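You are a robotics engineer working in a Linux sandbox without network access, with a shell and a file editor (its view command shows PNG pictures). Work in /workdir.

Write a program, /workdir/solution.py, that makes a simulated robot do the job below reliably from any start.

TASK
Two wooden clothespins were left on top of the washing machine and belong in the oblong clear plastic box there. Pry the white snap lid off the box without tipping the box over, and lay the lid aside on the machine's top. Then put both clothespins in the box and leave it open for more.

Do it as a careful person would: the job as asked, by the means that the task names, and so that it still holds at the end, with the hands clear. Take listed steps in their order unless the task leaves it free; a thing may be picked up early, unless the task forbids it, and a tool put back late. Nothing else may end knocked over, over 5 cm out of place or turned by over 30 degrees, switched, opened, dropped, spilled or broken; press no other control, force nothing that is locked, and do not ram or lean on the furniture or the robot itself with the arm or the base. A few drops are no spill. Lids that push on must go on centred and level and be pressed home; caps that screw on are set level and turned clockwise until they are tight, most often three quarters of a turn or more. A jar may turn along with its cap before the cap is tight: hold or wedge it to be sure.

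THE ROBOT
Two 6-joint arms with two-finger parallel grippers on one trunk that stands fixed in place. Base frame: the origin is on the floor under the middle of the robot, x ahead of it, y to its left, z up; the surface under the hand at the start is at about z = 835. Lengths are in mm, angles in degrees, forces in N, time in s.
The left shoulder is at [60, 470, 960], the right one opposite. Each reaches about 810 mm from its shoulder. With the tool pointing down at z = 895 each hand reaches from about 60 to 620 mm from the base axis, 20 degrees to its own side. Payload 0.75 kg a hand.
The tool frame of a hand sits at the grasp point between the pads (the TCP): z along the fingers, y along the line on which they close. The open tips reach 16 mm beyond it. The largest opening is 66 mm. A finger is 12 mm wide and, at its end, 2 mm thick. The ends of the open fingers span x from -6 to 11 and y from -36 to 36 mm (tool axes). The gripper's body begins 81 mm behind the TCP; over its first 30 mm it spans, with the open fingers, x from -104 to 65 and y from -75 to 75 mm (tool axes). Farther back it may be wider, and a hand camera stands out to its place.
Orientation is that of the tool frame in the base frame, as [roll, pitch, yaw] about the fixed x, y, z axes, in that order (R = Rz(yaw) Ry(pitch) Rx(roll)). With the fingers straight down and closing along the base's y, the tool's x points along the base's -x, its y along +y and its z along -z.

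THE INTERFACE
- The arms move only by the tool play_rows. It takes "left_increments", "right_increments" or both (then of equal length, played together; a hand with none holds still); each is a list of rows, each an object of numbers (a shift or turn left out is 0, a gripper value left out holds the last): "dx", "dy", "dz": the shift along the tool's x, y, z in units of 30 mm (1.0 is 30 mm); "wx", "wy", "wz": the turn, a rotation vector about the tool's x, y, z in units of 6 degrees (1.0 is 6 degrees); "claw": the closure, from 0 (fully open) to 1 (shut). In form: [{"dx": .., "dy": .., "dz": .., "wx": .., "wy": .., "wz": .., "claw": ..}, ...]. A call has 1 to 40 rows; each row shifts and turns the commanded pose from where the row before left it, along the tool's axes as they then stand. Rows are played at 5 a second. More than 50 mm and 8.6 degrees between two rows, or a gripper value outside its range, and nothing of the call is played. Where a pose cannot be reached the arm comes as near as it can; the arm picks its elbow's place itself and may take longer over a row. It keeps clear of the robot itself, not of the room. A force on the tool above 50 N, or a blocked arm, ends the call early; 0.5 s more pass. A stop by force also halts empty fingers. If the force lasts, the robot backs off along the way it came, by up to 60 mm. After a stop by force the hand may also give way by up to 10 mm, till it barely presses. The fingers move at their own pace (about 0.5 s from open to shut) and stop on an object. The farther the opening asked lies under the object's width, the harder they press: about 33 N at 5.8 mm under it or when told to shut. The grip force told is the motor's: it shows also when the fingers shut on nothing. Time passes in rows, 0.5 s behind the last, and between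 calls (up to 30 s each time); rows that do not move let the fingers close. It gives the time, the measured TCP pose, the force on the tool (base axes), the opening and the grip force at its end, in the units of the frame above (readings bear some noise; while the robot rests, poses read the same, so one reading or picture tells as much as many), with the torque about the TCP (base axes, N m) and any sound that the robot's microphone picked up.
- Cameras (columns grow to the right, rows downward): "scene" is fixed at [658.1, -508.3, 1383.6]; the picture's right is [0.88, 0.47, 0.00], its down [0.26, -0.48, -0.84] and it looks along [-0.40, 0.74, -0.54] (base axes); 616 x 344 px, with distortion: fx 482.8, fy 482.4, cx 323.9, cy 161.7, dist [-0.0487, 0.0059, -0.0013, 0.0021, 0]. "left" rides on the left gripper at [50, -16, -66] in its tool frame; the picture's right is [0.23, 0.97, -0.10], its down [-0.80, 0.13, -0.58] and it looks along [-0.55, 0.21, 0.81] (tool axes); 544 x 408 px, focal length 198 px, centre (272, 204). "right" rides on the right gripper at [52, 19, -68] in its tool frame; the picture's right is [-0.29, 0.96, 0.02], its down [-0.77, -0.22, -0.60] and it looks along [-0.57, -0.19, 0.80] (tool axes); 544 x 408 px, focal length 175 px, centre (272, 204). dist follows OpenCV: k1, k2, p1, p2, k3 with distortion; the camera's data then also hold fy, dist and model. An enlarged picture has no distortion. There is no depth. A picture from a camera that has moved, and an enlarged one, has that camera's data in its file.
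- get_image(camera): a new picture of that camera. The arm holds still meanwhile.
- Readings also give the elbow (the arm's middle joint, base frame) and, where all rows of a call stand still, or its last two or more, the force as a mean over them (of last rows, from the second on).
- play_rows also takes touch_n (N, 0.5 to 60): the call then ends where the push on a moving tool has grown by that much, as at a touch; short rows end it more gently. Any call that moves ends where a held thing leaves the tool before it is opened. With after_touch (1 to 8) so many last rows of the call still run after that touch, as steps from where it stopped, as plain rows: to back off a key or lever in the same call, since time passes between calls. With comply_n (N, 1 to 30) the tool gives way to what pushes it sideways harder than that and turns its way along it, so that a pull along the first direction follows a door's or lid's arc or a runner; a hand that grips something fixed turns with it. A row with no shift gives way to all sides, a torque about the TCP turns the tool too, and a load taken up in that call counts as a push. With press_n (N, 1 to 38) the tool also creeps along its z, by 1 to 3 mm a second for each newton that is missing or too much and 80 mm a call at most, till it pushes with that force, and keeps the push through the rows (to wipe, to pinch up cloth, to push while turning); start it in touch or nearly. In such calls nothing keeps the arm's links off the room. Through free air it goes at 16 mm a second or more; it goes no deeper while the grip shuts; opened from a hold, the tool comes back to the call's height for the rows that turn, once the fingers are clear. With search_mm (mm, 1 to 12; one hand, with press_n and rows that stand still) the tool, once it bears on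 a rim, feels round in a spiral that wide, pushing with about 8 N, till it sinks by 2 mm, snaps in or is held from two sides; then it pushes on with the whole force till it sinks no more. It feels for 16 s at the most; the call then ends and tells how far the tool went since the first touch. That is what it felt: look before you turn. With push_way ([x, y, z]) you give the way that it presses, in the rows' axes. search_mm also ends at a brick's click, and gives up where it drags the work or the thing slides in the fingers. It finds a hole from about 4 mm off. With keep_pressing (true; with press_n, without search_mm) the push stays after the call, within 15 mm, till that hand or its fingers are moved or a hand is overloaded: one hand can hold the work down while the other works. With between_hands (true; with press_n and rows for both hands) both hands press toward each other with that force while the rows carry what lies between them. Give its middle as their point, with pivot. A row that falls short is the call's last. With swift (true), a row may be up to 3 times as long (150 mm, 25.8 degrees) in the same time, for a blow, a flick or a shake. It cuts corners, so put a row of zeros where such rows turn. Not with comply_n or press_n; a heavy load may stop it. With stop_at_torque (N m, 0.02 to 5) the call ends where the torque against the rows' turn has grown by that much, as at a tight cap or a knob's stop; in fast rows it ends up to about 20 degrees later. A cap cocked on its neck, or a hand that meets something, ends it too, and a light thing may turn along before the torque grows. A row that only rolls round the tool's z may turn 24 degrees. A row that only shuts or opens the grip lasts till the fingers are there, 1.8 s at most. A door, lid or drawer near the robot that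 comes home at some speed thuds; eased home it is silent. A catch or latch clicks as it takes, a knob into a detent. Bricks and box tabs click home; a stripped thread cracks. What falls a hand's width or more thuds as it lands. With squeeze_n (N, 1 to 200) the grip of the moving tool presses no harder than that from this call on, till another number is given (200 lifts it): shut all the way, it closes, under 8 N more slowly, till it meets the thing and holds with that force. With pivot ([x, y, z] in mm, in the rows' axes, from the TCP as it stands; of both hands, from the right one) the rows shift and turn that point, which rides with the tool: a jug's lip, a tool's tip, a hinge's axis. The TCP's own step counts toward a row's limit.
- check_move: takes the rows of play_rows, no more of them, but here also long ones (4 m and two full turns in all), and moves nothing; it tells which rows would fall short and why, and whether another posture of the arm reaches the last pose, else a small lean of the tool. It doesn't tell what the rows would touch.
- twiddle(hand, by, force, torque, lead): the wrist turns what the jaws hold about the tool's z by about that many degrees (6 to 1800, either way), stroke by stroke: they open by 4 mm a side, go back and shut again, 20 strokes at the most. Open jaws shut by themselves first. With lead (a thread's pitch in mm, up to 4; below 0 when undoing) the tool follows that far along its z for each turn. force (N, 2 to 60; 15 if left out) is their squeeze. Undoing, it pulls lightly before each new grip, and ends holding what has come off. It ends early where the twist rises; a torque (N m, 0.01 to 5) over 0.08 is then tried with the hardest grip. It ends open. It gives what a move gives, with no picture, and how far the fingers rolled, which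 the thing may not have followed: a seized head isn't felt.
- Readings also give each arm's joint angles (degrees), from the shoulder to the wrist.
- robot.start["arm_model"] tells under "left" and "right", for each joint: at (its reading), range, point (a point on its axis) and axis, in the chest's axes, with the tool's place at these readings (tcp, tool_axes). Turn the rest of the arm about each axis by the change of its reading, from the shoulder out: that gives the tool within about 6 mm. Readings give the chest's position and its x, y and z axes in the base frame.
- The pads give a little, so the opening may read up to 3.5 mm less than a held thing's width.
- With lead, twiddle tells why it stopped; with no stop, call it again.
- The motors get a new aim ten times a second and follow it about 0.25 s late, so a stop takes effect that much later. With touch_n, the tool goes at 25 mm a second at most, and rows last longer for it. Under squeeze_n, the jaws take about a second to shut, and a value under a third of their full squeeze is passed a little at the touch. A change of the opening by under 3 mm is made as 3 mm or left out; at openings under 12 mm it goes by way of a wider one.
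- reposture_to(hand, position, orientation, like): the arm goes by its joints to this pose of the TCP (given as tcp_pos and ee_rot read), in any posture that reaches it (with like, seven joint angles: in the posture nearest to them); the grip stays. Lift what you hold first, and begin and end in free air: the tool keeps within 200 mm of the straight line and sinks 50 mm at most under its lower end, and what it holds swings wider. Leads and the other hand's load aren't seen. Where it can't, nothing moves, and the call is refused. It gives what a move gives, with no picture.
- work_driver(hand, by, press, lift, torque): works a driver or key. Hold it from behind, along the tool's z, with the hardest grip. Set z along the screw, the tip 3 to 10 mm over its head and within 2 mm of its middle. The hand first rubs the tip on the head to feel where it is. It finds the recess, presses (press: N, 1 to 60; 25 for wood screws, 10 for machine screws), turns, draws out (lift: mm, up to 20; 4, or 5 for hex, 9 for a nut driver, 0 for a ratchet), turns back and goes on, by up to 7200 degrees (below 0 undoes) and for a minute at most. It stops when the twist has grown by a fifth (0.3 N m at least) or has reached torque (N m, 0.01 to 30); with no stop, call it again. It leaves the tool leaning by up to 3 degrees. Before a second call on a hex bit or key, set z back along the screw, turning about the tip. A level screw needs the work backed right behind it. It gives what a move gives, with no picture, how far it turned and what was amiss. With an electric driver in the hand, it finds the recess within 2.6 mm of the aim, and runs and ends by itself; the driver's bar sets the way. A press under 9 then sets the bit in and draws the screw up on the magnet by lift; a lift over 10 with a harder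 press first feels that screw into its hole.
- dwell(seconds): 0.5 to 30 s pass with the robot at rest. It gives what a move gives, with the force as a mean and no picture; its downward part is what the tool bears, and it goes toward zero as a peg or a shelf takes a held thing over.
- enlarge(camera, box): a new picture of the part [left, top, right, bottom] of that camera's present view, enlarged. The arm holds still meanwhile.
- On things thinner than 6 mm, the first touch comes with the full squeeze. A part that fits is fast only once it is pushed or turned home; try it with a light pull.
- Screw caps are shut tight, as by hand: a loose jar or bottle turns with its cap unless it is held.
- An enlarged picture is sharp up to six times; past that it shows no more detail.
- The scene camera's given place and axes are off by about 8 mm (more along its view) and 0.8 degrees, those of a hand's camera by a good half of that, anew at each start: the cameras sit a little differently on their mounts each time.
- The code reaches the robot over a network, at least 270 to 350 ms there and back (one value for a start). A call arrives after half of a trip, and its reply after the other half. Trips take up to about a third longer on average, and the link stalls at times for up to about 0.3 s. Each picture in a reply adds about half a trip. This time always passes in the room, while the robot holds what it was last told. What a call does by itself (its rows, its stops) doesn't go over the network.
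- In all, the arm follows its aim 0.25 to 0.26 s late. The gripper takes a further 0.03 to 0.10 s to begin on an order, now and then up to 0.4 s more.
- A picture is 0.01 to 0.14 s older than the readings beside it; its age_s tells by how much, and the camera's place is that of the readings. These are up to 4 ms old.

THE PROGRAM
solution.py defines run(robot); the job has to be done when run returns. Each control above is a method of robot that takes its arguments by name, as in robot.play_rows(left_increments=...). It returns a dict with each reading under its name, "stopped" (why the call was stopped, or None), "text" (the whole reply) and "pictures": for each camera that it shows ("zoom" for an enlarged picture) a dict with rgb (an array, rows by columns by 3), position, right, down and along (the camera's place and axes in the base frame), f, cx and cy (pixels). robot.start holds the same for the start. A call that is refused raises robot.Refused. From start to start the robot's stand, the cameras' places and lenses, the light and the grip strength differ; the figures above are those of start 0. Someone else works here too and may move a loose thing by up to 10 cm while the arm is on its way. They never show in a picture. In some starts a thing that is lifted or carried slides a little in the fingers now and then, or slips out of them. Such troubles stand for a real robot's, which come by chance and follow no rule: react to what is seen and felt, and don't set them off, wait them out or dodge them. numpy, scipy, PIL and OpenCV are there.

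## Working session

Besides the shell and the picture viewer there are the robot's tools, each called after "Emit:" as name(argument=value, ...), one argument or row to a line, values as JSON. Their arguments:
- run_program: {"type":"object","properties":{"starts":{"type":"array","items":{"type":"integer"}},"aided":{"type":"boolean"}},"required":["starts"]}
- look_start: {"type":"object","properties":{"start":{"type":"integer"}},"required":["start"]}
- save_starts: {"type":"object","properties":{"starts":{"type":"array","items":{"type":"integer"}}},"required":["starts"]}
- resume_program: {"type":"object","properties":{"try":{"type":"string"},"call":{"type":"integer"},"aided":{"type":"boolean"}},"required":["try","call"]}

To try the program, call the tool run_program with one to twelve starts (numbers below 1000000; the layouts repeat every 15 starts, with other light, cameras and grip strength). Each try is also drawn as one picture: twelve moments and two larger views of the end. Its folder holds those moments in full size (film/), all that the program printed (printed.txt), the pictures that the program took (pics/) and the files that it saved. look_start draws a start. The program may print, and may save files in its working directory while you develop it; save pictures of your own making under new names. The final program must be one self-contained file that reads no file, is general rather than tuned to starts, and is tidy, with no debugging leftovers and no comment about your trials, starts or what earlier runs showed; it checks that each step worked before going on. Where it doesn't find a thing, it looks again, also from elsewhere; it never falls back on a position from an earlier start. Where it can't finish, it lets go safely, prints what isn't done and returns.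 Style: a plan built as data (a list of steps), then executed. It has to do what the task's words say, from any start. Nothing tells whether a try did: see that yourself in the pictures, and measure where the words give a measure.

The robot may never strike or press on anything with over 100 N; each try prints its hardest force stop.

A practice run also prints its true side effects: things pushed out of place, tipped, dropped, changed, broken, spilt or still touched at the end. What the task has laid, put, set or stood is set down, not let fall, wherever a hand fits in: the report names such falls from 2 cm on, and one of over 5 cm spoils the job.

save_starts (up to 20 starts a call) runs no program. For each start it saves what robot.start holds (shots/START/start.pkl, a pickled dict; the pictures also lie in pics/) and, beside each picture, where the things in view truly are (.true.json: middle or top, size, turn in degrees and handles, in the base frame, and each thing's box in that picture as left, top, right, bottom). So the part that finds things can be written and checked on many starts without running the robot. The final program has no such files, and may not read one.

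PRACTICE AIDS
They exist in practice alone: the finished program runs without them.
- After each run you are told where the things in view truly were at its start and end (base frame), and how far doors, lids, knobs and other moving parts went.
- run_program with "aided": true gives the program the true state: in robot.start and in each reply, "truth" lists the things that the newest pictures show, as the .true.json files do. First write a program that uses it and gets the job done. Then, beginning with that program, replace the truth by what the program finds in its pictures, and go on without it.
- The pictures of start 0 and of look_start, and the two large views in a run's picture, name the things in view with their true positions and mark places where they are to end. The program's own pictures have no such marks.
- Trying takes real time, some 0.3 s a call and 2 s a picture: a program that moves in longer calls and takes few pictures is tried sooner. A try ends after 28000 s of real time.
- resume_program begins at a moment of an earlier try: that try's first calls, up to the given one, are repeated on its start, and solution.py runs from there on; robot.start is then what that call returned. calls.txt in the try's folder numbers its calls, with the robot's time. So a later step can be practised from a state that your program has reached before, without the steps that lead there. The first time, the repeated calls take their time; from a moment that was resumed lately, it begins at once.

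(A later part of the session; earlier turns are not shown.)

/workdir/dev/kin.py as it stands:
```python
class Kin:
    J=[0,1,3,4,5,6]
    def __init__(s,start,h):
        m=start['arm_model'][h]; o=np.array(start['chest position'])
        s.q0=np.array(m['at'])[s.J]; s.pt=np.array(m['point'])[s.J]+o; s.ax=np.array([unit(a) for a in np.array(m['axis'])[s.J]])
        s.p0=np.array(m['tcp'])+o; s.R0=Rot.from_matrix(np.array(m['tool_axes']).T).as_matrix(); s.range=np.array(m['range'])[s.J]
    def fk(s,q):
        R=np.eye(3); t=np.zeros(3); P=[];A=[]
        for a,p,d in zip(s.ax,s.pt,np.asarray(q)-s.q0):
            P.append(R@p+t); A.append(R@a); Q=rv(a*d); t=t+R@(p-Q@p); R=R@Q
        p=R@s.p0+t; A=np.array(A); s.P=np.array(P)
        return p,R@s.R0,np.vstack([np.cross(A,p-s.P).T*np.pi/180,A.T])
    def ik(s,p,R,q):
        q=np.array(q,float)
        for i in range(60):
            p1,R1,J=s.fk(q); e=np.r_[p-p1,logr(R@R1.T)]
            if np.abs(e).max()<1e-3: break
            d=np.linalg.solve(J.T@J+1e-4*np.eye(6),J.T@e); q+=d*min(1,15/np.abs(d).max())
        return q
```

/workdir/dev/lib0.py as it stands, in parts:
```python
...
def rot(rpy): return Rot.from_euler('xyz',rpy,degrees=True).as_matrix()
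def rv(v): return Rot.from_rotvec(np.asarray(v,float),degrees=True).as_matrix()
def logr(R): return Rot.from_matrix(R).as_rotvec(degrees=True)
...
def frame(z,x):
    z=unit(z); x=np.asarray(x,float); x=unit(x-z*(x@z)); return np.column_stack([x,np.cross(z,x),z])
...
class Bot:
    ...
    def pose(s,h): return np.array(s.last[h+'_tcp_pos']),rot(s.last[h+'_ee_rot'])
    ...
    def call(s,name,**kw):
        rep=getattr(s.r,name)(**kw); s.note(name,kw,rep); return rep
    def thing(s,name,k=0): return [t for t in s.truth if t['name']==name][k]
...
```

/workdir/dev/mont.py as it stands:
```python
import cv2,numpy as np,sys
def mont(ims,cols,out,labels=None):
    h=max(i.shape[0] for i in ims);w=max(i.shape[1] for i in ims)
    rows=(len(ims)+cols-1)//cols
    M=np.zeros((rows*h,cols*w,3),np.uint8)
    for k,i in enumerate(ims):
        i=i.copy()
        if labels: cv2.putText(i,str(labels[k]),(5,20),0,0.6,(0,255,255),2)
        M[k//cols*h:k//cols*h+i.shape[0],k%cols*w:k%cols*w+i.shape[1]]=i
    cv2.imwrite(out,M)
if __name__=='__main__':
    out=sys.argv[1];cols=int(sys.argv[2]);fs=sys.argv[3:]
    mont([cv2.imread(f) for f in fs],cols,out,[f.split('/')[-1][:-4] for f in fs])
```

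```bash
cd /workdir; python3 -c "import matplotlib; print(matplotlib.__version__)"; cat > dev/sysid.py <<'E'
exec(open('dev/lib0.py').read()); exec(open('dev/kin.py').read())
np.set_printoptions(precision=2)
import sys
for run in sys.argv[1:]:
    log=pickle.load(open(f'runs/{run}/log.pkl','rb'))
    for h in('left','right'):
        K=Kin(log[0][3],h); E=[];T=[];FE=[];Q=[]
        for name,kw,cmd,d in log:
            if name!='dwell': continue
            q=np.array(d[h+'_joint angles'])[K.J]; p,R,J=K.fk(q)
            pm,Rm=np.array(d[h+'_tcp_pos']),rot(d[h+'_ee_rot'])
            FE.append(np.r_[p-pm,logr(R@Rm.T)])
            qm=K.ik(pm,Rm,q); qc=K.ik(*cmd[h],q)
            tau=J[:3].T@np.array(d[h+'_mean force'])*180/np.pi/1000+J[3:].T@np.array(d[h+'_ft_torque'])
            E.append(qc-qm);T.append(tau);Q.append(qm)
        E=np.array(E);T=np.array(T);Q=np.array(Q)
        print(run,h,'fk err',np.abs(FE).max(0))
        for j in range(6):
            k,c=np.polyfit(E[:,j],T[:,j],1)
            print('  j',j,'err pct',np.percentile(E[:,j],[2,15,30,50,70,85,98]),'tau',np.percentile(T[:,j],[2,15,50,85,98]),'k Nm/deg %.2f off %.2f res %.2f'%(k,c,np.std(T[:,j]-k*E[:,j]-c)))
E
python3 dev/sysid.py 004_start9 004_start10
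```

```text
004_start9 left fk err [0.62 0.73 0.91 0.1  0.12 0.11]
  j 0 err pct [-21.61 -11.68  -8.55  -4.51  -1.97   0.17   0.5 ] tau [-1.98 -1.22 -0.05  0.96  2.1 ] k Nm/deg 0.01 off -0.01 res 1.09
  j 1 err pct [-2.64 -1.31 -0.39  0.61  2.81  5.84  7.99] tau [-2.81 -0.67  0.65  1.82  3.96] k Nm/deg -0.11 off 0.75 res 1.57
  j 2 err pct [-8.56 -6.69 -2.68 -0.44  0.51  2.66 20.38] tau [-5.68 -3.84  3.14  5.16  6.25] k Nm/deg -0.01 off 0.91 res 4.13
  j 3 err pct [-102.07   -2.78   -0.57    7.03   13.8    24.93   76.37] tau [-0.92 -0.33  0.03  0.38  0.62] k Nm/deg 0.00 off -0.01 res 0.39
  j 4 err pct [-10.6   -1.24  -0.38   1.65  10.31  15.24  24.37] tau [-3.76 -2.91 -0.4   2.31  3.81] k Nm/deg -0.01 off -0.07 res 2.22
  j 5 err pct [-102.31  -41.29  -28.03  -17.54    0.09    1.07   87.3 ] tau [-0.12 -0.08 -0.    0.08  0.11] k Nm/deg 0.00 off -0.00 res 0.07
004_start9 right fk err [0.69 0.68 0.82 0.1  0.12 0.13]
  j 0 err pct [-2.28 -0.01  0.38  5.09  6.59  7.64 11.22] tau [-2.48 -1.22  0.16  1.6   2.83] k Nm/deg -0.04 off 0.31 res 1.32
  j 1 err pct [-6.76 -4.46 -2.68 -1.71 -0.51  0.43  1.44] tau [-2.89 -1.08  1.38  2.94  3.77] k Nm/deg 0.01 off 1.12 res 1.88
  j 2 err pct [-1.63 -0.6   0.36  3.59  5.81  7.85 39.88] tau [-6.65 -5.59  2.34  6.22  7.12] k Nm/deg 0.04 off 0.48 res 4.88
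  j 3 err pct [-96.34 -12.95 -11.2   -9.8   -0.33   0.88  88.57] tau [-0.97 -0.48 -0.07  0.28  0.58] k Nm/deg -0.00 off -0.12 res 0.39
  j 4 err pct [-44.43  -4.36  -2.39  -1.06  -0.28   0.14  12.15] tau [-4.96 -4.2   0.57  4.28  4.97] k Nm/deg -0.01 off 0.29 res 3.33
  j 5 err pct [-26.74  -1.07   0.18  15.34  17.22  19.12 102.48] tau [-0.1  -0.06  0.    0.04  0.07] k Nm/deg 0.00 off -0.01 res 0.04
004_start10 left fk err [0.61 0.68 0.68 0.12 0.11 0.16]
  j 0 err pct [-21.51 -11.93  -8.32  -4.44  -1.73   0.26   0.61] tau [-1.88 -0.97  0.11  0.87  1.75] k Nm/deg 0.01 off 0.01 res 0.95
  j 1 err pct [-2.33 -1.01 -0.11  0.9   2.77  5.97  8.06] tau [-2.39 -1.14  0.55  1.61  3.72] k Nm/deg -0.11 off 0.67 res 1.40
  j 2 err pct [-8.92 -7.25 -2.72 -0.6   0.28  2.39 19.75] tau [-4.98 -3.5   2.26  4.5   5.37] k Nm/deg 0.01 off 0.62 res 3.60
  j 3 err pct [-103.03   -2.99   -0.97    7.1    14.13   24.75   76.05] tau [-0.76 -0.36  0.06  0.32  0.53] k Nm/deg 0.00 off -0.00 res 0.32
  j 4 err pct [-10.86  -1.25  -0.3    1.49  10.49  14.81  24.48] tau [-3.13 -2.58 -0.16  2.    3.29] k Nm/deg -0.01 off 0.03 res 1.96
  j 5 err pct [-102.54  -41.18  -28.51  -17.97    0.11    1.22   88.09] tau [-0.08 -0.06 -0.    0.05  0.09] k Nm/deg -0.00 off -0.00 res 0.05
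004_start10 right fk err [0.65 0.71 0.71 0.11 0.11 0.13]
  j 0 err pct [-2.34 -0.05  0.4   5.11  6.72  7.52 11.15] tau [-2.53 -1.25  0.21  1.57  2.72] k Nm/deg -0.04 off 0.33 res 1.32
  j 1 err pct [-6.61 -3.99 -2.28 -1.39 -0.48  0.7   1.95] tau [-2.73 -1.05  1.44  2.81  3.82] k Nm/deg 0.02 off 1.02 res 1.81
  j 2 err pct [-2.35 -0.85  0.33  3.53  5.2   7.33 39.62] tau [-6.49 -5.47  2.27  5.97  6.82] k Nm/deg 0.04 off 0.52 res 4.73
  j 3 err pct [-101.65  -13.06  -11.52  -10.1    -0.69    0.28   88.11] tau [-0.92 -0.49 -0.05  0.29  0.57] k Nm/deg -0.00 off -0.12 res 0.37
  j 4 err pct [-44.37  -4.46  -2.77  -0.85  -0.24   0.16  12.91] tau [-4.77 -3.97  0.48  3.9   4.69] k Nm/deg -0.01 off 0.28 res 3.14
  j 5 err pct [-26.73  -0.57   0.45  15.19  17.25  18.71 107.84] tau [-0.12 -0.06 -0.    0.04  0.08] k Nm/deg 0.00 off -0.01 res 0.05Traceback (most recent call last):
  File "<string>", line 1, in <module>
    import matplotlib; print(matplotlib.__version__)
    ^^^^^^^^^^^^^^^^^
ModuleNotFoundError: No module named 'matplotlib'
```

```bash
cd /workdir; cat > dev/t.py <<'E'
exec(open('dev/lib0.py').read()); exec(open('dev/kin.py').read())
log=pickle.load(open('runs/004_start9/log.pkl','rb'))
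std=set(log[0][3])|{'left_mean force','right_mean force',"left joints allow a turn about the tool's z of","right joints allow a turn about the tool's z of"}
for i,(name,kw,cmd,d) in enumerate(log[:75]):
    if name=='dwell':continue
    h='left';pm,Rm=np.array(d[h+'_tcp_pos']),rot(d[h+'_ee_rot'])
    print(i,d['time'],pm-cmd[h][0],logr(Rm@cmd[h][1].T),d[h+'_joint angles'],{k:str(v)[:200] for k,v in d.items() if k not in std})
E
python3 dev/t.py; ls -la --time-style=full-iso runs/004_start9 runs/004_start10 solution.py | grep "solution\|log.pkl"
```

```text
0 0.0 [0. 0. 0.] [0. 0. 0.] [60.1, 15.0, 0.0, 61.8, 0.0, 103.9, 60.0] {}
1 3.4 [ 1.8 -1.2  8.2] [-0.6 -0.9 -0.1] [28.3, 5.8, 0.0, 99.3, 34.0, 59.3, -63.6] {}
2 4.8 [3.5 1.1 6.6] [-0.5 -0.6  0.1] [28.3, 5.8, 0.0, 100.4, 35.0, 59.6, -63.8] {}
4 7.4 [ 1.5  0.2 -7.8] [ 0.3  1.4 -0.3] [33.0, 5.1, 0.0, 103.0, 32.8, 56.1, -59.9] {}
6 10.1 [-3.4  0.9  2.1] [-0.2  0.1 -0.1] [30.1, 5.6, 0.0, 101.1, 36.7, 57.1, -62.4] {}
8 12.8 [-2.6 -1.3  1.4] [-0.4  0.3 -0.3] [27.9, 5.7, 0.0, 99.3, 31.8, 60.1, -61.4] {}
10 15.8 [2.  0.8 4.7] [-0.5  0.1 -0.1] [28.4, 5.7, 0.0, 101.7, 33.3, 56.5, -62.9] {}
12 18.6 [-1.   0.2 -6.2] [ 0.4  0.9 -0.4] [27.0, 5.7, 0.0, 101.8, 36.0, 61.3, -63.1] {}
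14 21.2 [-4.2  0.7  2.9] [-0.7  0.7 -0.2] [26.9, 7.1, 0.0, 99.6, 34.3, 60.5, -65.7] {}
16 24.0 [1.9 0.5 1.9] [-0.3  0.3  0. ] [27.4, 7.1, 0.0, 102.0, 37.2, 57.6, -68.9] {}
18 27.7 [ 2.  -0.9 -7.6] [ 0.4  1.6 -0. ] [43.9, -4.1, 0.0, 119.0, 7.3, 13.7, -31.1] {}
19 29.0 [-1.6  2.8  3.2] [-0.5 -0.1 -0.2] [44.5, 0.6, 0.0, 114.4, 0.7, 16.8, -22.9] {}
21 31.7 [ 2.9 -0.4 -7. ] [0.6 1.3 0.1] [44.9, -4.9, 0.0, 120.9, -3.3, 11.1, -18.6] {}
23 34.4 [-4.   2.6  2.6] [-0.3 -0.1 -0.3] [43.8, -4.8, 0.0, 118.6, 8.8, 14.0, -31.1] {}
25 37.5 [ 1.5  0.9 -0.5] [-0.   0.6  0.1] [45.7, -4.6, 0.0, 122.2, -3.5, 11.6, -19.3] {}
27 40.2 [ -1.4   1.2 -11.3] [ 1.1  1.4 -0.3] [45.0, -4.9, 0.0, 120.6, 3.6, 13.1, -27.8] {}
29 42.9 [-2.4  1.5  2.5] [-0.2 -0.3 -0.3] [40.6, -3.9, 0.0, 117.4, 26.6, 19.3, -50.3] {}
31 45.6 [-0.5  4.9  2. ] [-0.3  0.8  0. ] [48.1, -1.1, 0.0, 113.7, -20.1, 16.7, -2.5] {}
33 48.5 [-0.8 -3.  -7.5] [ 0.5  1.  -0.5] [42.7, -3.7, 0.0, 121.7, 34.8, 12.2, -59.0] {}
35 51.8 [-9.8 -2.3  6.4] [ 0.7  2.6 13.3] [27.9, 1.5, 0.0, 118.4, 74.2, 40.4, -122.9] {'right hand out of reach, approached as far as the arm can': "row 4 (row 4: the arm can't take that pose from this posture; short by 7.0 mm and 2.0 degrees)"}
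36 53.3 [-3.8 -4.3  5.5] [ 0.8  2.2 13. ] [29.3, 1.7, 0.0, 117.9, 74.3, 40.5, -118.6] {}
38 56.1 [-4.6 -4.5 -1.6] [ 1.1  3.3 12.8] [30.3, 1.7, 0.0, 117.9, 70.6, 34.5, -117.1] {}
40 58.5 [-8.  -0.2 -0.2] [ 3.4  2.4 15.2] [29.4, 1.7, 0.0, 117.8, 73.3, 37.1, -120.8] {'right hand out of reach, approached as far as the arm can': "row 1 (row 1: the arm can't take that pose from this posture; short by 5.0 mm and 1.0 degrees)"}
42 61.4 [-6.1  2.6  6.4] [ 1.2  1.3 14.4] [30.4, 1.7, 0.0, 116.9, 70.3, 36.0, -116.4] {'right hand out of reach, approached as far as the arm can': "row 1 (row 1: the arm can't take that pose from this posture; short by 8.0 mm and 2.0 degrees)"}
44 64.1 [-7.1  1.5 13.3] [ 0.7  0.3 14.5] [27.7, 3.1, 0.0, 117.7, 72.9, 38.2, -123.0] {}
46 66.9 [-3.4 -1.7 -0.5] [ 1.8  2.  14.6] [29.3, 2.0, 0.0, 119.9, 73.3, 38.5, -124.3] {}
48 69.5 [-5.6 -1.4 -1.5] [ 1.6  2.3 13.8] [29.2, 1.7, 0.0, 120.7, 77.3, 36.5, -125.8] {}
50 72.2 [-7.6  0.6  4.6] [ 1.7  1.5 14.6] [29.0, 1.7, 0.0, 120.6, 80.4, 38.5, -129.0] {}
52 75.7 [-9.8 25.   5.6] [ 0.8  1.6 14.2] [29.3, 7.4, 0.0, 104.7, 39.9, 26.0, -89.3] {}
53 77.0 [-10.9  23.5  14. ] [ 1.   0.4 14. ] [26.1, 8.0, 0.0, 108.0, 53.7, 25.7, -107.2] {}
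55 79.9 [ -8.7  22.7 -10.9] [ 1.9  3.1 14.3] [30.5, 6.9, 0.0, 108.3, 35.3, 21.1, -85.3] {}
57 82.7 [-14.   26.    5.7] [ 1.1  1.3 14.6] [27.9, 7.3, 0.0, 106.4, 42.5, 25.3, -95.4] {}
59 85.5 [-7.3 23.1 -3.3] [ 1.6  2.5 14.3] [29.2, 7.3, 0.0, 109.3, 42.1, 21.2, -94.3] {}
61 88.5 [-6.6 25.2  5.2] [ 1.1  1.2 14.6] [30.0, 7.3, 0.0, 103.9, 35.1, 28.4, -82.9] {}
63 91.2 [-7.5 22.7 11.8] [ 0.9  0.9 14. ] [27.5, 8.6, 0.0, 104.5, 49.0, 27.8, -98.4] {}
65 93.9 [-7.5 30.5  5. ] [ 1.   1.7 14.3] [27.5, 12.2, 0.0, 103.2, 50.8, 26.7, -100.7] {}
67 96.6 [-3.9 23.4 -9.1] [ 1.8  2.7 14.8] [29.2, 10.0, 0.0, 103.2, 37.4, 27.4, -86.1] {}
69 101.6 [-6.3 -1.  -0.9] [ 1.9  1.7 14.6] [45.8, -6.2, 0.0, 126.9, 83.5, -6.0, -35.9] {}
70 103.0 [-9.6  1.3  2.2] [ 1.1  1.5 14.8] [43.3, -6.2, 0.0, 126.9, 83.4, -2.4, -40.9] {}
72 105.7 [-9.2 -1.9  1.5] [ 1.8  1.5 14.6] [40.2, -8.9, 0.0, 128.8, 84.0, 3.4, -39.6] {}
74 108.4 [-8.6  3.4  6.6] [ 0.8  1.2 14.3] [46.2, -8.6, 0.0, 126.8, 106.1, -7.3, -55.2] {}
-rw-r--r-- 1 agent agent 4651 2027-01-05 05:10:09.565088047 +0000 solution.py
-rw-r--r-- 1 agent agent  507422 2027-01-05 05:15:07.440271633 +0000 log.pkl
-rw-r--r-- 1 agent agent    4651 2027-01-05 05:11:09.695614795 +0000 solution.py
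-rw-r--r-- 1 agent agent  520284 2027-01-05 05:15:34.266469188 +0000 log.pkl
-rw-r--r-- 1 agent agent    4651 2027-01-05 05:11:23.845098406 +0000 solution.py
```

```bash
cd /workdir; sed -i 's/for name,kw,cmd,d in log:/for name,kw,cmd,d in log[:35]:/' dev/sysid.py; python3 dev/sysid.py 004_start9 004_start10; cat > dev/t.py <<'E'
exec(open('dev/lib0.py').read()); exec(open('dev/kin.py').read())
log=pickle.load(open('runs/004_start9/log.pkl','rb'))
std=set(log[0][3])|{'left_mean force','right_mean force',"left joints allow a turn about the tool's z of","right joints allow a turn about the tool's z of"}
for i,(name,kw,cmd,d) in enumerate(log):
    x={k:str(v)[:200] for k,v in d.items() if k not in std}
    if x: print(i,d['left_joint angles'],d['right_joint angles'],x)
E
python3 dev/t.py
```

```text
004_start9 left fk err [0.34 0.73 0.43 0.1  0.1  0.11]
  j 0 err pct [-0.11  0.04  0.12  0.29  0.41  0.46  0.53] tau [-1.84 -1.17 -0.13  1.41  1.89] k Nm/deg -4.18 off 1.17 res 0.84
  j 1 err pct [-1.31 -0.92 -0.45  0.11  0.56  0.64  0.84] tau [-2.33 -1.17  0.54  1.31  3.81] k Nm/deg -0.83 off 0.39 res 1.49
  j 2 err pct [-0.55 -0.46 -0.4  -0.12  0.34  0.47  0.69] tau [-4.62 -3.72  3.37  4.71  4.93] k Nm/deg -8.28 off 0.72 res 1.60
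  j 3 err pct [-3.42 -2.14 -1.68 -1.09 -0.53 -0.39 -0.16] tau [-0.79 -0.42  0.02  0.38  0.55] k Nm/deg -0.04 off -0.09 res 0.38
  j 4 err pct [-0.82 -0.63 -0.5  -0.41 -0.34 -0.24 -0.02] tau [-2.71 -1.45  0.99  2.29  2.73] k Nm/deg 6.15 off 3.06 res 1.37
  j 5 err pct [0.09 0.27 0.42 0.74 1.67 2.19 3.25] tau [-0.1  -0.08 -0.04  0.08  0.1 ] k Nm/deg 0.04 off -0.05 res 0.06
004_start9 right fk err [0.69 0.68 0.82 0.09 0.09 0.08]
  j 0 err pct [-0.15 -0.1  -0.07  0.1   0.19  0.22  0.36] tau [-1.35 -0.53 -0.14  0.39  1.5 ] k Nm/deg -2.43 off 0.18 res 0.63
  j 1 err pct [-2.22 -1.81 -1.36 -0.63  0.43  0.6   0.68] tau [-2.01 -1.35  1.77  3.08  3.61] k Nm/deg -0.10 off 0.92 res 2.09
  j 2 err pct [-0.84 -0.61 -0.5   0.01  0.35  0.42  1.09] tau [-6.82 -5.62  1.42  6.27  7.15] k Nm/deg -5.70 off 0.29 res 3.33
  j 3 err pct [-1.35 -0.69 -0.28 -0.05  0.16  0.41  1.26] tau [-0.54 -0.31 -0.02  0.23  0.36] k Nm/deg 0.23 off -0.03 res 0.22
  j 4 err pct [-0.88 -0.56 -0.35 -0.24 -0.07 -0.01  0.39] tau [-5.09 -3.93  0.08  4.23  5.12] k Nm/deg 3.31 off 0.94 res 2.96
  j 5 err pct [-1.51 -0.65 -0.42 -0.13  0.17  0.62  1.46] tau [-0.08 -0.07  0.    0.04  0.04] k Nm/deg 0.02 off -0.01 res 0.04
004_start10 left fk err [0.6  0.49 0.49 0.09 0.1  0.08]
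  j 0 err pct [0.08 0.16 0.24 0.35 0.47 0.57 0.64] tau [-1.66 -0.95  0.17  1.23  1.79] k Nm/deg -4.25 off 1.65 res 0.76
  j 1 err pct [-1.11 -1.   -0.36  0.33  0.57  0.83  0.99] tau [-1.63 -1.07  0.47  1.34  3.61] k Nm/deg -0.83 off 0.54 res 1.27
  j 2 err pct [-1.18 -0.68 -0.6  -0.26  0.16  0.31  0.52] tau [-4.03 -3.24  3.21  4.17  4.47] k Nm/deg -6.12 off -0.75 res 1.65
  j 3 err pct [-4.29 -2.28 -1.9  -1.04 -0.7  -0.56 -0.34] tau [-0.67 -0.48 -0.03  0.32  0.43] k Nm/deg -0.00 off -0.06 res 0.34
  j 4 err pct [-0.76 -0.59 -0.35 -0.24 -0.08  0.11  0.57] tau [-2.36 -1.25  0.9   1.98  2.84] k Nm/deg 2.47 off 0.93 res 1.45
  j 5 err pct [0.17 0.5  0.63 0.8  1.93 2.23 4.47] tau [-0.06 -0.06 -0.01  0.03  0.06] k Nm/deg -0.00 off -0.01 res 0.04
004_start10 right fk err [0.65 0.71 0.51 0.07 0.09 0.13]
  j 0 err pct [-0.2  -0.1  -0.08 -0.02  0.19  0.33  0.4 ] tau [-1.37 -0.6   0.18  0.43  1.61] k Nm/deg -1.60 off 0.18 res 0.70
  j 1 err pct [-1.76 -1.66 -1.35 -0.7   0.48  0.63  0.72] tau [-2.25 -1.32  1.69  3.15  3.89] k Nm/deg -0.07 off 0.91 res 2.09
  j 2 err pct [-0.9  -0.84 -0.5  -0.3   0.3   0.38  0.65] tau [-6.65 -5.64  2.47  6.14  6.77] k Nm/deg -7.75 off -0.90 res 2.46
  j 3 err pct [-1.69 -1.21 -0.66 -0.49 -0.34 -0.15  1.51] tau [-0.5  -0.3   0.02  0.27  0.34] k Nm/deg 0.12 off 0.04 res 0.25
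  j 4 err pct [-0.72 -0.43 -0.38 -0.25  0.01  0.06  0.32] tau [-4.98 -3.72  0.38  4.43  4.72] k Nm/deg 5.04 off 1.30 res 2.72
  j 5 err pct [-1.86 -0.28 -0.21  0.08  0.4   0.74  1.39] tau [-0.13 -0.11 -0.01  0.04  0.09] k Nm/deg 0.05 off -0.02 res 0.06
35 [27.9, 1.5, 0.0, 118.4, 74.2, 40.4, -122.9] [40.0, -0.9, 0.0, 120.8, 36.9, 7.7, -32.6] {'right hand out of reach, approached as far as the arm can': "row 4 (row 4: the arm can't take that pose from this posture; short by 7.0 mm and 2.0 degrees)"}
40 [29.4, 1.7, 0.0, 117.8, 73.3, 37.1, -120.8] [43.1, -1.9, 0.0, 123.7, 20.8, 3.3, -15.9] {'right hand out of reach, approached as far as the arm can': "row 1 (row 1: the arm can't take that pose from this posture; short by 5.0 mm and 1.0 degrees)"}
42 [30.4, 1.7, 0.0, 116.9, 70.3, 36.0, -116.4] [43.1, -1.9, 0.0, 123.7, 22.5, 2.6, -17.4] {'right hand out of reach, approached as far as the arm can': "row 1 (row 1: the arm can't take that pose from this posture; short by 8.0 mm and 2.0 degrees)"}
112 [38.5, 12.2, 0.0, 86.6, 175.3, -63.4, -123.4] [33.2, 15.8, 0.0, 75.0, 16.7, 77.6, -70.1] {'left hand out of reach, approached as far as the arm can': 'row 2 (row 2: joint 4 at its end (1 is at the shoulder); short by 20.0 mm and 4.0 degrees)'}
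120 [37.8, 10.4, 0.0, 87.9, 174.8, -54.7, -127.6] [25.3, 16.3, 0.0, 80.4, 36.6, 69.1, -65.5] {'left hand out of reach, approached as far as the arm can': 'row 4 (row 4: joint 4 at its end (1 is at the shoulder); short by 3.0 mm and 3.0 degrees)'}
```

```bash
cd /workdir; cat > dev/vis.py <<'E'
import json,glob,os
def loadpic(f):
    p={k:(np.array(v) if isinstance(v,list) else v) for k,v in json.load(open(f[:-4]+'.json')).items()}; p['rgb']=cv2.imread(f)[:,:,::-1].copy(); return p
def proj(p,X):
    d=np.asarray(X,float)-p['position']; z=d@p['along']; x=d@p['right']/z; y=d@p['down']/z
    if 'dist' in p:
        k1,k2,p1,p2,k3=p['dist']; r=x*x+y*y; g=1+k1*r+k2*r*r+k3*r**3
        x,y=x*g+2*p1*x*y+p2*(r+2*x*x),y*g+p1*(r+2*y*y)+2*p2*x*y
    return np.stack([p['cx']+p['f']*x,p['cy']+p.get('fy',p['f'])*y],-1)
def rrect(L,W,r,z,n=8):
    P=[]
    for k,(sx,sy) in enumerate([(1,1),(-1,1),(-1,-1),(1,-1)]):
        for a in np.linspace(k*np.pi/2,(k+1)*np.pi/2,n): P.append([sx*(L/2-r)+r*np.cos(a),sy*(W/2-r)+r*np.sin(a),z])
    return np.array(P)
def poly(im,uv,col,s=1,closed=True):
    cv2.polylines(im,[np.round((uv*s-0.5)*16).astype(np.int32)],closed,col,1,cv2.LINE_AA,4)
E
cat > dev/pre.py <<'E'
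import sys; sys.path.insert(0,'/workdir/dev')
from mont import mont
for _f in('lib0','kin','vis'): exec(open(f'/workdir/dev/{_f}.py').read())
E
cat > dev/t.py <<'E'
exec(open('dev/pre.py').read())
log=pickle.load(open('runs/003_start13/log.pkl','rb'))
ims=[]
for f,i in(('006_right',5),('008_right',7),('014_right',12)):
    p=loadpic(f'runs/003_start13/pics/{f}.png'); d=log[i][3]
    im=cv2.resize(p['rgb'][:,:,::-1],None,fx=2,fy=2)
    R=rv([0,0,96]);c=np.array([461,-64,0])
    for L,W,r,z in((162,93,22,895),(162,93,22,911),(155,86,18,846)):
        poly(im,proj(p,rrect(L,W,r,z)@R.T+c),(0,0,255),2)
    t,T=np.array(d['right_tcp_pos']),rot(d['right_ee_rot'])
    for s in(1,-1): poly(im,proj(p,np.array([[-6,33*s,0],[-6,33*s,16],[11,33*s,16],[11,33*s,0]])@T.T+t),(0,255,0),2)
    ims.append(im[100:650,300:920])
mont(ims,3,'dev/m1.png')
E
python3 dev/t.py
```

```text
Traceback (most recent call last):
  File "/workdir/dev/t.py", line 10, in <module>
    t,T=np.array(d['right_tcp_pos']),rot(d['right_ee_rot'])
                 ~^^^^^^^^^^^^^^^^^
KeyError: 'right_tcp_pos'
```

View /workdir/dev/m1.png

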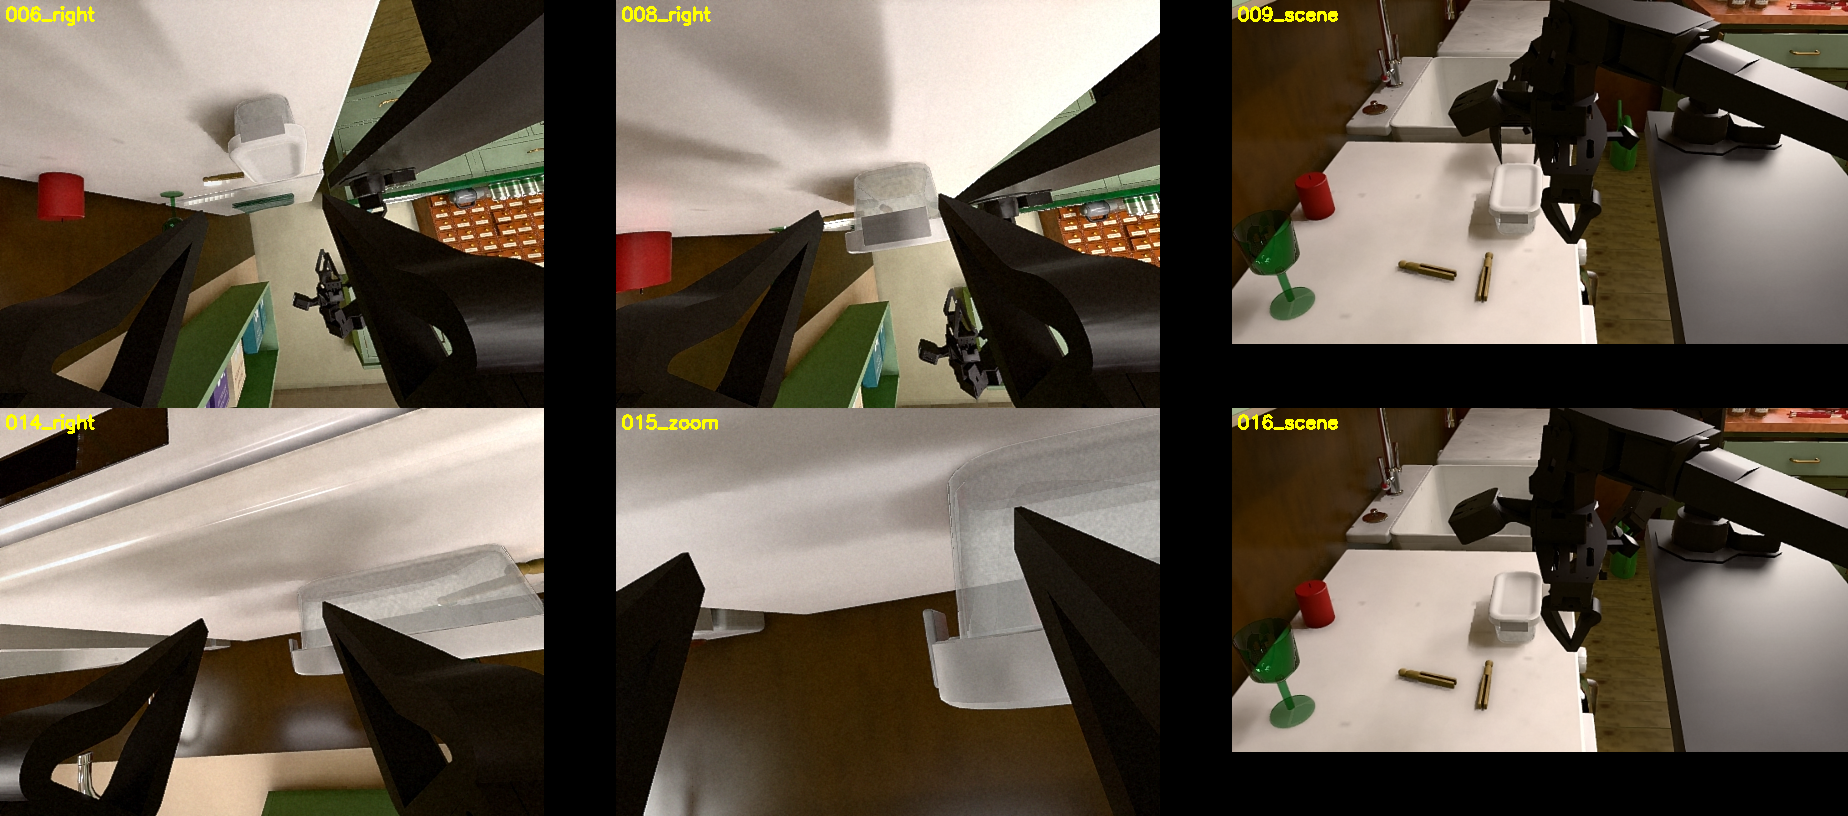

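```bash
cd /workdir; sed -i 's/d=log\[i\]\[3\]/d=log[i-1][3]/' dev/t.py; rm dev/m1.png; python3 dev/t.py
```

```text
(no output)
```

View /workdir/dev/m1.png

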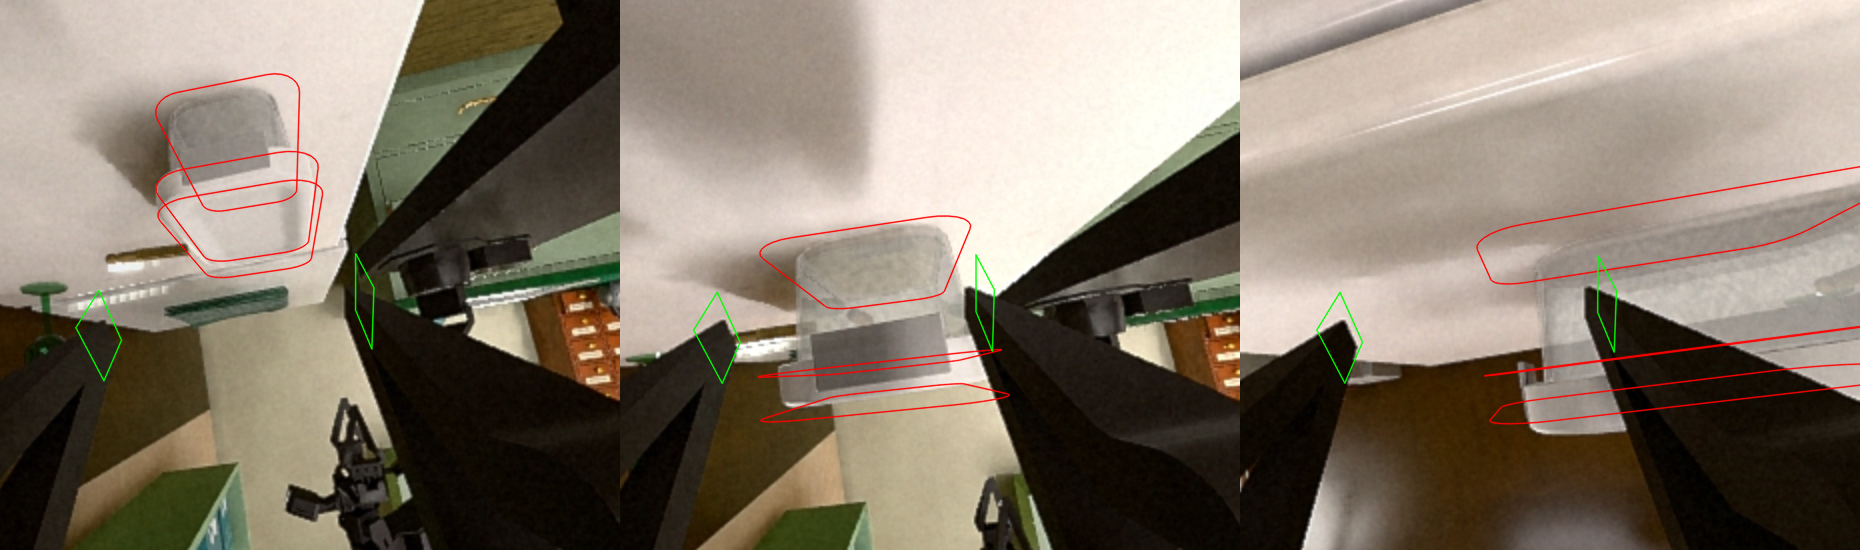

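```bash
cd /workdir; cat > dev/t.py <<'E'
exec(open('dev/pre.py').read())
ims=[]
for s in(0,13,5):
    p=loadpic(f'runs/002_start{s}/pics/001_zoom.png')
    T=json.load(open(f'shots/{s}/pics/000_scene.true.json'))['things']; lid=[t for t in T if t['name']=='lid'][0]; box=T[0]
    im=cv2.resize(p['rgb'][:,:,::-1],None,fx=1.8,fy=1.8)
    R=rv([0,0,lid['yaw']]);c=np.array([*lid['centre'][:2],0]);L,W,_=lid['size']
    for l,w,r,z in((L,W,22,lid['foot_top_z'][0]),(L,W,22,lid['foot_top_z'][1]-3),(L-27,W-27,18,box['foot_top_z'][0]+2)):
        poly(im,proj(p,rrect(l,w,r,z)@R.T+c),(0,0,255),1.8)
    ims.append(im[:,250:870])
mont(ims,3,'dev/m1.png')
E
python3 dev/t.py
```

```text
(no output)
```

View /workdir/dev/m1.png

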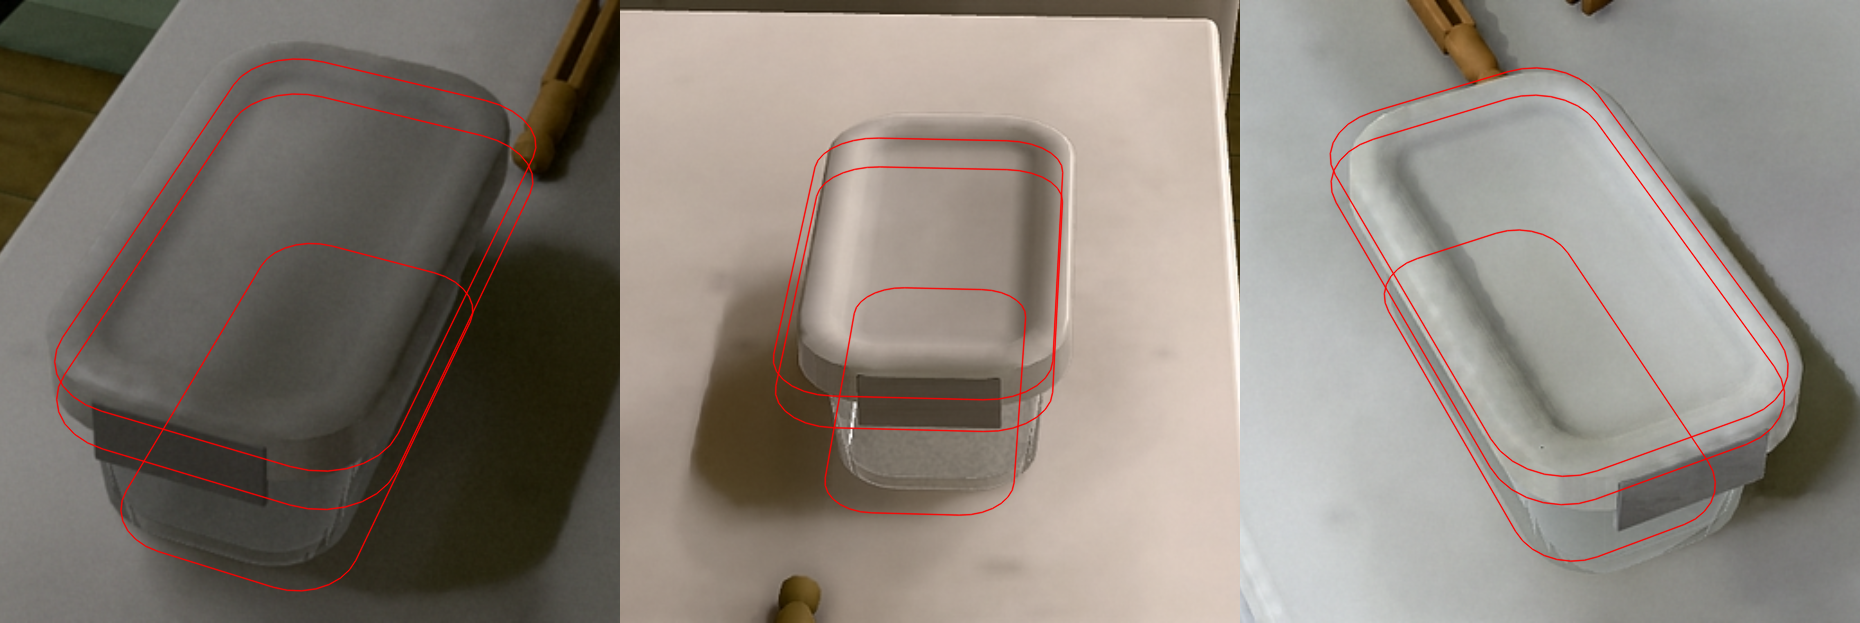

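```bash
cd /workdir; cat > dev/t.py <<'E'
exec(open('dev/pre.py').read())
np.set_printoptions(precision=2,formatter={'float':lambda x:'%5.2f'%x})
for run,h,n in(('004_start9','right',35),('003_start13','right',20)):
    log=pickle.load(open(f'runs/{run}/log.pkl','rb'))
    K=Kin(log[0][3],h); qp=K.q0
    for i,(name,kw,cmd,d) in enumerate(log[:n]):
        if h+'_joint angles' not in d: continue
        q=np.array(d[h+'_joint angles'])[K.J]
        pm,Rm=np.array(d[h+'_tcp_pos']),rot(d[h+'_ee_rot'])
        qm=K.ik(pm,Rm,q); qc=K.ik(*cmd[h],q)
        if name!='dwell' or i<8: print(i,name[0],'dq',qm-qp,'err',qc-qm)
        qp=qm
E
python3 dev/t.py
```

```text
0 s dq [ 0.02  0.06 -0.10 -0.01 -0.01  0.01] err [ 0.00  0.00  0.00  0.00  0.00  0.00]
1 p dq [-10.97 16.37 -7.71  3.41 -20.63 -61.21] err [ 0.05  0.53 -0.48 -0.18 -0.42  0.10]
2 p dq [ 0.13  0.48 -0.81 -0.15  2.28  2.29] err [ 0.22  0.41 -0.56  0.03  0.47  0.14]
3 d dq [ 0.00  0.00  0.00  0.00  0.00  0.00] err [ 0.22  0.41 -0.56  0.03  0.47  0.14]
4 p dq [-0.97  2.72 -3.81 -3.48 -0.19 -1.18] err [ 0.05  0.09  0.26 -0.68 -0.83  0.16]
5 d dq [-0.02  0.09 -0.07  0.00 -0.02 -0.02] err [ 0.07  0.00  0.34 -0.69 -0.81  0.18]
6 p dq [-0.02 -2.10  6.01  3.41 -3.06 -2.61] err [ 0.18 -2.16  0.78 -0.01 -0.43 -0.17]
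7 d dq [-0.00 -0.04  0.12  0.10 -0.06 -0.02] err [ 0.18 -2.12  0.65 -0.11 -0.36 -0.15]
8 p dq [-0.79 -0.53 -0.03  0.91 -0.96 -0.85] err [-0.17 -1.92 -0.34  0.03 -0.44 -0.14]
10 p dq [ 2.42  2.69 -3.97 -1.86  2.89  2.71] err [ 0.19  0.76 -0.85 -0.26  0.47  0.23]
12 p dq [-1.10 -3.90  5.07  1.09 -4.60 -2.83] err [-0.11 -2.33  1.48  0.27 -1.04 -0.41]
14 p dq [-0.14  4.58 -9.33 -0.00  8.08 -1.99] err [ 0.06  0.52 -0.36 -0.11  0.04 -0.22]
16 p dq [ 1.04 -2.40  5.06 -0.43 -4.85  2.29] err [ 0.32 -1.74  0.22 -0.36 -0.19  0.29]
18 p dq [-8.29 -24.30 57.89 85.10 -61.25 -75.75] err [ 0.06 -1.36  0.68  2.42 -0.76 -1.72]
19 p dq [ 1.33 -0.26  2.86 12.47 -0.67 -10.30] err [ 0.23 -1.23  0.48  0.74 -0.02 -0.67]
21 p dq [-1.24 -0.13  0.14 -2.17 -2.24  0.34] err [-0.09 -1.37  0.35  0.70 -0.55 -0.92]
23 p dq [-2.68  0.75 -1.29  0.19  6.61  1.63] err [-0.12  0.58 -0.74 -0.85  0.02  0.79]
25 p dq [ 3.97 -2.04 -2.47 -32.63 -5.20 32.40] err [ 0.40 -1.15 -0.95 -1.19 -0.34  1.09]
27 p dq [-0.12 -0.04  2.58 23.55  2.04 -21.70] err [ 0.23 -0.14  0.37  1.40 -0.15 -1.34]
29 p dq [-0.07  0.28  1.69 16.40 -1.34 -17.12] err [-0.08  0.71  0.60  1.50 -0.46 -1.56]
31 p dq [-0.98 -1.35 -2.08 -15.28 -3.45 13.99] err [ 0.11 -1.34 -0.66 -1.52 -0.68  1.46]
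33 p dq [-2.13  1.35 -0.37  0.54  6.73 -4.96] err [-0.08  0.70 -0.43  0.05 -0.05 -0.53]
0 s dq [-0.03 -0.04  0.05  0.04 -0.01 -0.02] err [ 0.00  0.00  0.00  0.00  0.00  0.00]
1 p dq [ 0.02  0.06 -0.08  0.09  0.07  0.03] err [-0.02 -0.06  0.08 -0.09 -0.07 -0.03]
2 p dq [ 0.00  0.00  0.00  0.00  0.00  0.00] err [-0.02 -0.06  0.08 -0.09 -0.07 -0.03]
3 p dq [ 0.00  0.00  0.00  0.00  0.00  0.00] err [-0.02 -0.06  0.08 -0.09 -0.07 -0.03]
4 p dq [-47.25  8.02 17.61 47.21 -25.94 -157.18] err [-0.00  0.55 -0.67 -0.34  0.06 -0.03]
6 p dq [ 6.13 10.33  5.20  6.61 -14.34 -9.81] err [ 0.17  0.48  0.30 -0.33 -0.55  0.03]
9 p dq [ 0.12 -6.40 -7.70 -6.13 10.37 14.35] err [ 0.05 -1.81 -0.62 -0.62  0.19  0.45]
10 p dq [40.38 -20.49 25.54 -97.51 -22.20 174.80] err [ 0.13  0.69 -0.50  0.16  0.48 -0.32]
11 p dq [-0.91 13.18  6.56 -19.63 -10.93 25.63] err [-0.24  0.76  0.40 -0.30 -0.23 -0.12]
```

```bash
cd /workdir; cat > dev/lib1.py <<'E'
MID=np.array([0.03,-0.6,0,0,-0.17,0]); HALF=np.array([0.15,1.2,0.5,0.22,0.3,0.12]); Z=np.array([0,0,1.])
class Bot2(Bot):
    def __init__(s,robot,model=None):
        Bot.__init__(s,robot)
        st=model or robot.start
        s.K={h:Kin(st,h) for h in s.cmd}; s.goal=dict(s.cmd); s.trim={h:np.zeros(6) for h in s.cmd}; s.sg={h:np.zeros(6) for h in s.cmd}
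    def q(s,h): return s.K[h].ik(*s.pose(h),np.array(s.last[h+'_joint angles'])[Kin.J])
    def go(s,step=25,turn=6,claw={},free=True,**kw):
        goals={h:kw.pop(h) for h in('left','right') if h in kw}
        N=1; src={h:(s.pose(h) if free else s.goal[h]) for h in goals}
        for h,(p,R) in goals.items():
            p0,R0=src[h]
            N=max(N,int(np.ceil(np.linalg.norm(p-p0)/step)),int(np.ceil(np.linalg.norm(logr(R0.T@R))/turn)))
        rows={}
        for h,(p,R) in goals.items():
            K=s.K[h]; p0,R0=src[h]; q=K.ik(p0,R0,s.q(h)); w=logr(R0.T@R); rows[h]=[]
            for i in range(1,N+1):
                q1=K.ik(p0+(p-p0)*i/N,R0@rv(w*i/N),q)
                s.sg[h]=np.clip(s.sg[h]+(q1-q)/0.08,-1,1); q=q1
                c,C,_=K.fk(q+MID+HALF*s.sg[h]+s.trim[h]); c0,C0=s.cmd[h]
                row=dict(zip(['dx','dy','dz','wx','wy','wz'],map(float,[*(C0.T@(c-c0)/30),*(logr(C0.T@C)/6)])))
                if h in claw: row['claw']=claw[h]
                rows[h].append(row); s.cmd[h]=(c,C)
            s.goal[h]=(np.asarray(p,float),R)
        for i in range(0,N,40):
            rep=s.call('play_rows',**{h+'_increments':r[i:i+40] for h,r in rows.items()},**kw)
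            if rep['stopped']:
                print('STOPPED',rep['stopped']); break
        return rep
    def grip(s,h,gap,**kw): return s.call('play_rows',**{h+'_increments':[{'claw':float(np.clip(1-gap/66,0,1))}]},**kw)
    def show(s,h,tag=''):
        p,R=s.pose(h); c,C=s.goal[h]; L=s.last
        extra={k:v for k,v in L.items() if 'reach' in k or not any(k.startswith(x) for x in('left','right','chest','text','time','truth','pictures','stopped','arm_model'))}
        print(len(s.log)-1,tag,h[0],'p',p,'e',p-c,logr(R@C.T),'Fz',L[h+'_ft_force'][2],'gap',L[h+'_finger_gap'],L[h+'_grip_force'],extra or '',' | '.join(f"{t['name'][-3:]} {[int(x) for x in t['centre']]} y{t['yaw']:.0f} t{t['tilt']}" for t in s.truth if t['name'] in ('food box','lid') and 'centre' in t))
def boxframe(b):
    lid=b.thing('lid'); c=np.array(lid['centre']); a=np.radians(lid['yaw']); u=np.array([np.cos(a),np.sin(a),0]); v=np.array([u[1],-u[0],0])
    c[2]=b.thing('food box')['foot_top_z'][0]
    return c,u,v,lid['size'][0]/2,lid['size'][1]/2,lid['foot_top_z'][0]-c[2],lid['foot_top_z'][1]-c[2]
def zoom(b,X,half=150):
    p=b.r.start['pictures']['scene'] if 'scene' in b.r.start['pictures'] else b.scene; d=X-p['position']; z=d@p['along']
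    x=p['cx']+p['f']*(d@p['right'])/z;y=p['cy']+p['f']*(d@p['down'])/z; r=half*p['f']/z
    return b.call('enlarge',camera='scene',box=[max(0,int(x-r)),max(0,int(y-r*.6)),min(616,int(x+r)),min(344,int(y+r*.6))])
E
cat > dev/e3.py <<'E'
def run(robot):
    b=Bot2(robot); c,u,v,hl,hw,z1,z2=boxframe(b)
    th=np.radians(20)
    R=frame(u*np.cos(th)-Z*np.sin(th),-v)
    b.go(right=(c-u*170+Z*150,R),claw={'right':0.3}); b.show('right')
    g=c-u*(hl+2)+Z*(z1+10)
    b.go(right=(g-u*40,R)); b.show('right')
    b.go(right=(g-u*30,R)); b.show('right')
    b.call('get_image',camera='right')
    for d in(10,5,0,-4,-8):
        b.go(right=(g-u*d,R),step=5); b.show('right',d)
    b.call('get_image',camera='right')
    b.grip('right',0,squeeze_n=6); b.show('right')
    b.call('get_image',camera='right')
    b.grip('right',0,squeeze_n=200); b.show('right')
    b.call('get_image',camera='right')
    g=b.goal['right'][0]
    for dz in(5,10,20,30):
        b.go(right=(g+Z*dz,R),step=5,free=False); b.show('right',dz)
    b.call('get_image',camera='right'); zoom(b,c+Z*40)
E
cat > dev/mk.sh <<'E'
cd /workdir; cat dev/lib0.py dev/kin.py dev/lib1.py dev/$1.py > solution.py
E
cat > dev/pics.sh <<'E'
cd /workdir; d=$(ls -d runs/* | tail -1); [ -n "$1" ] && d=runs/$1; rm -f dev/m1.png; python3 dev/mont.py dev/m1.png 3 $(ls $d/pics/*.png | grep -v 000_ | tail -${2:-6})
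E
sh dev/mk.sh e3
```

```text
(no output)
```

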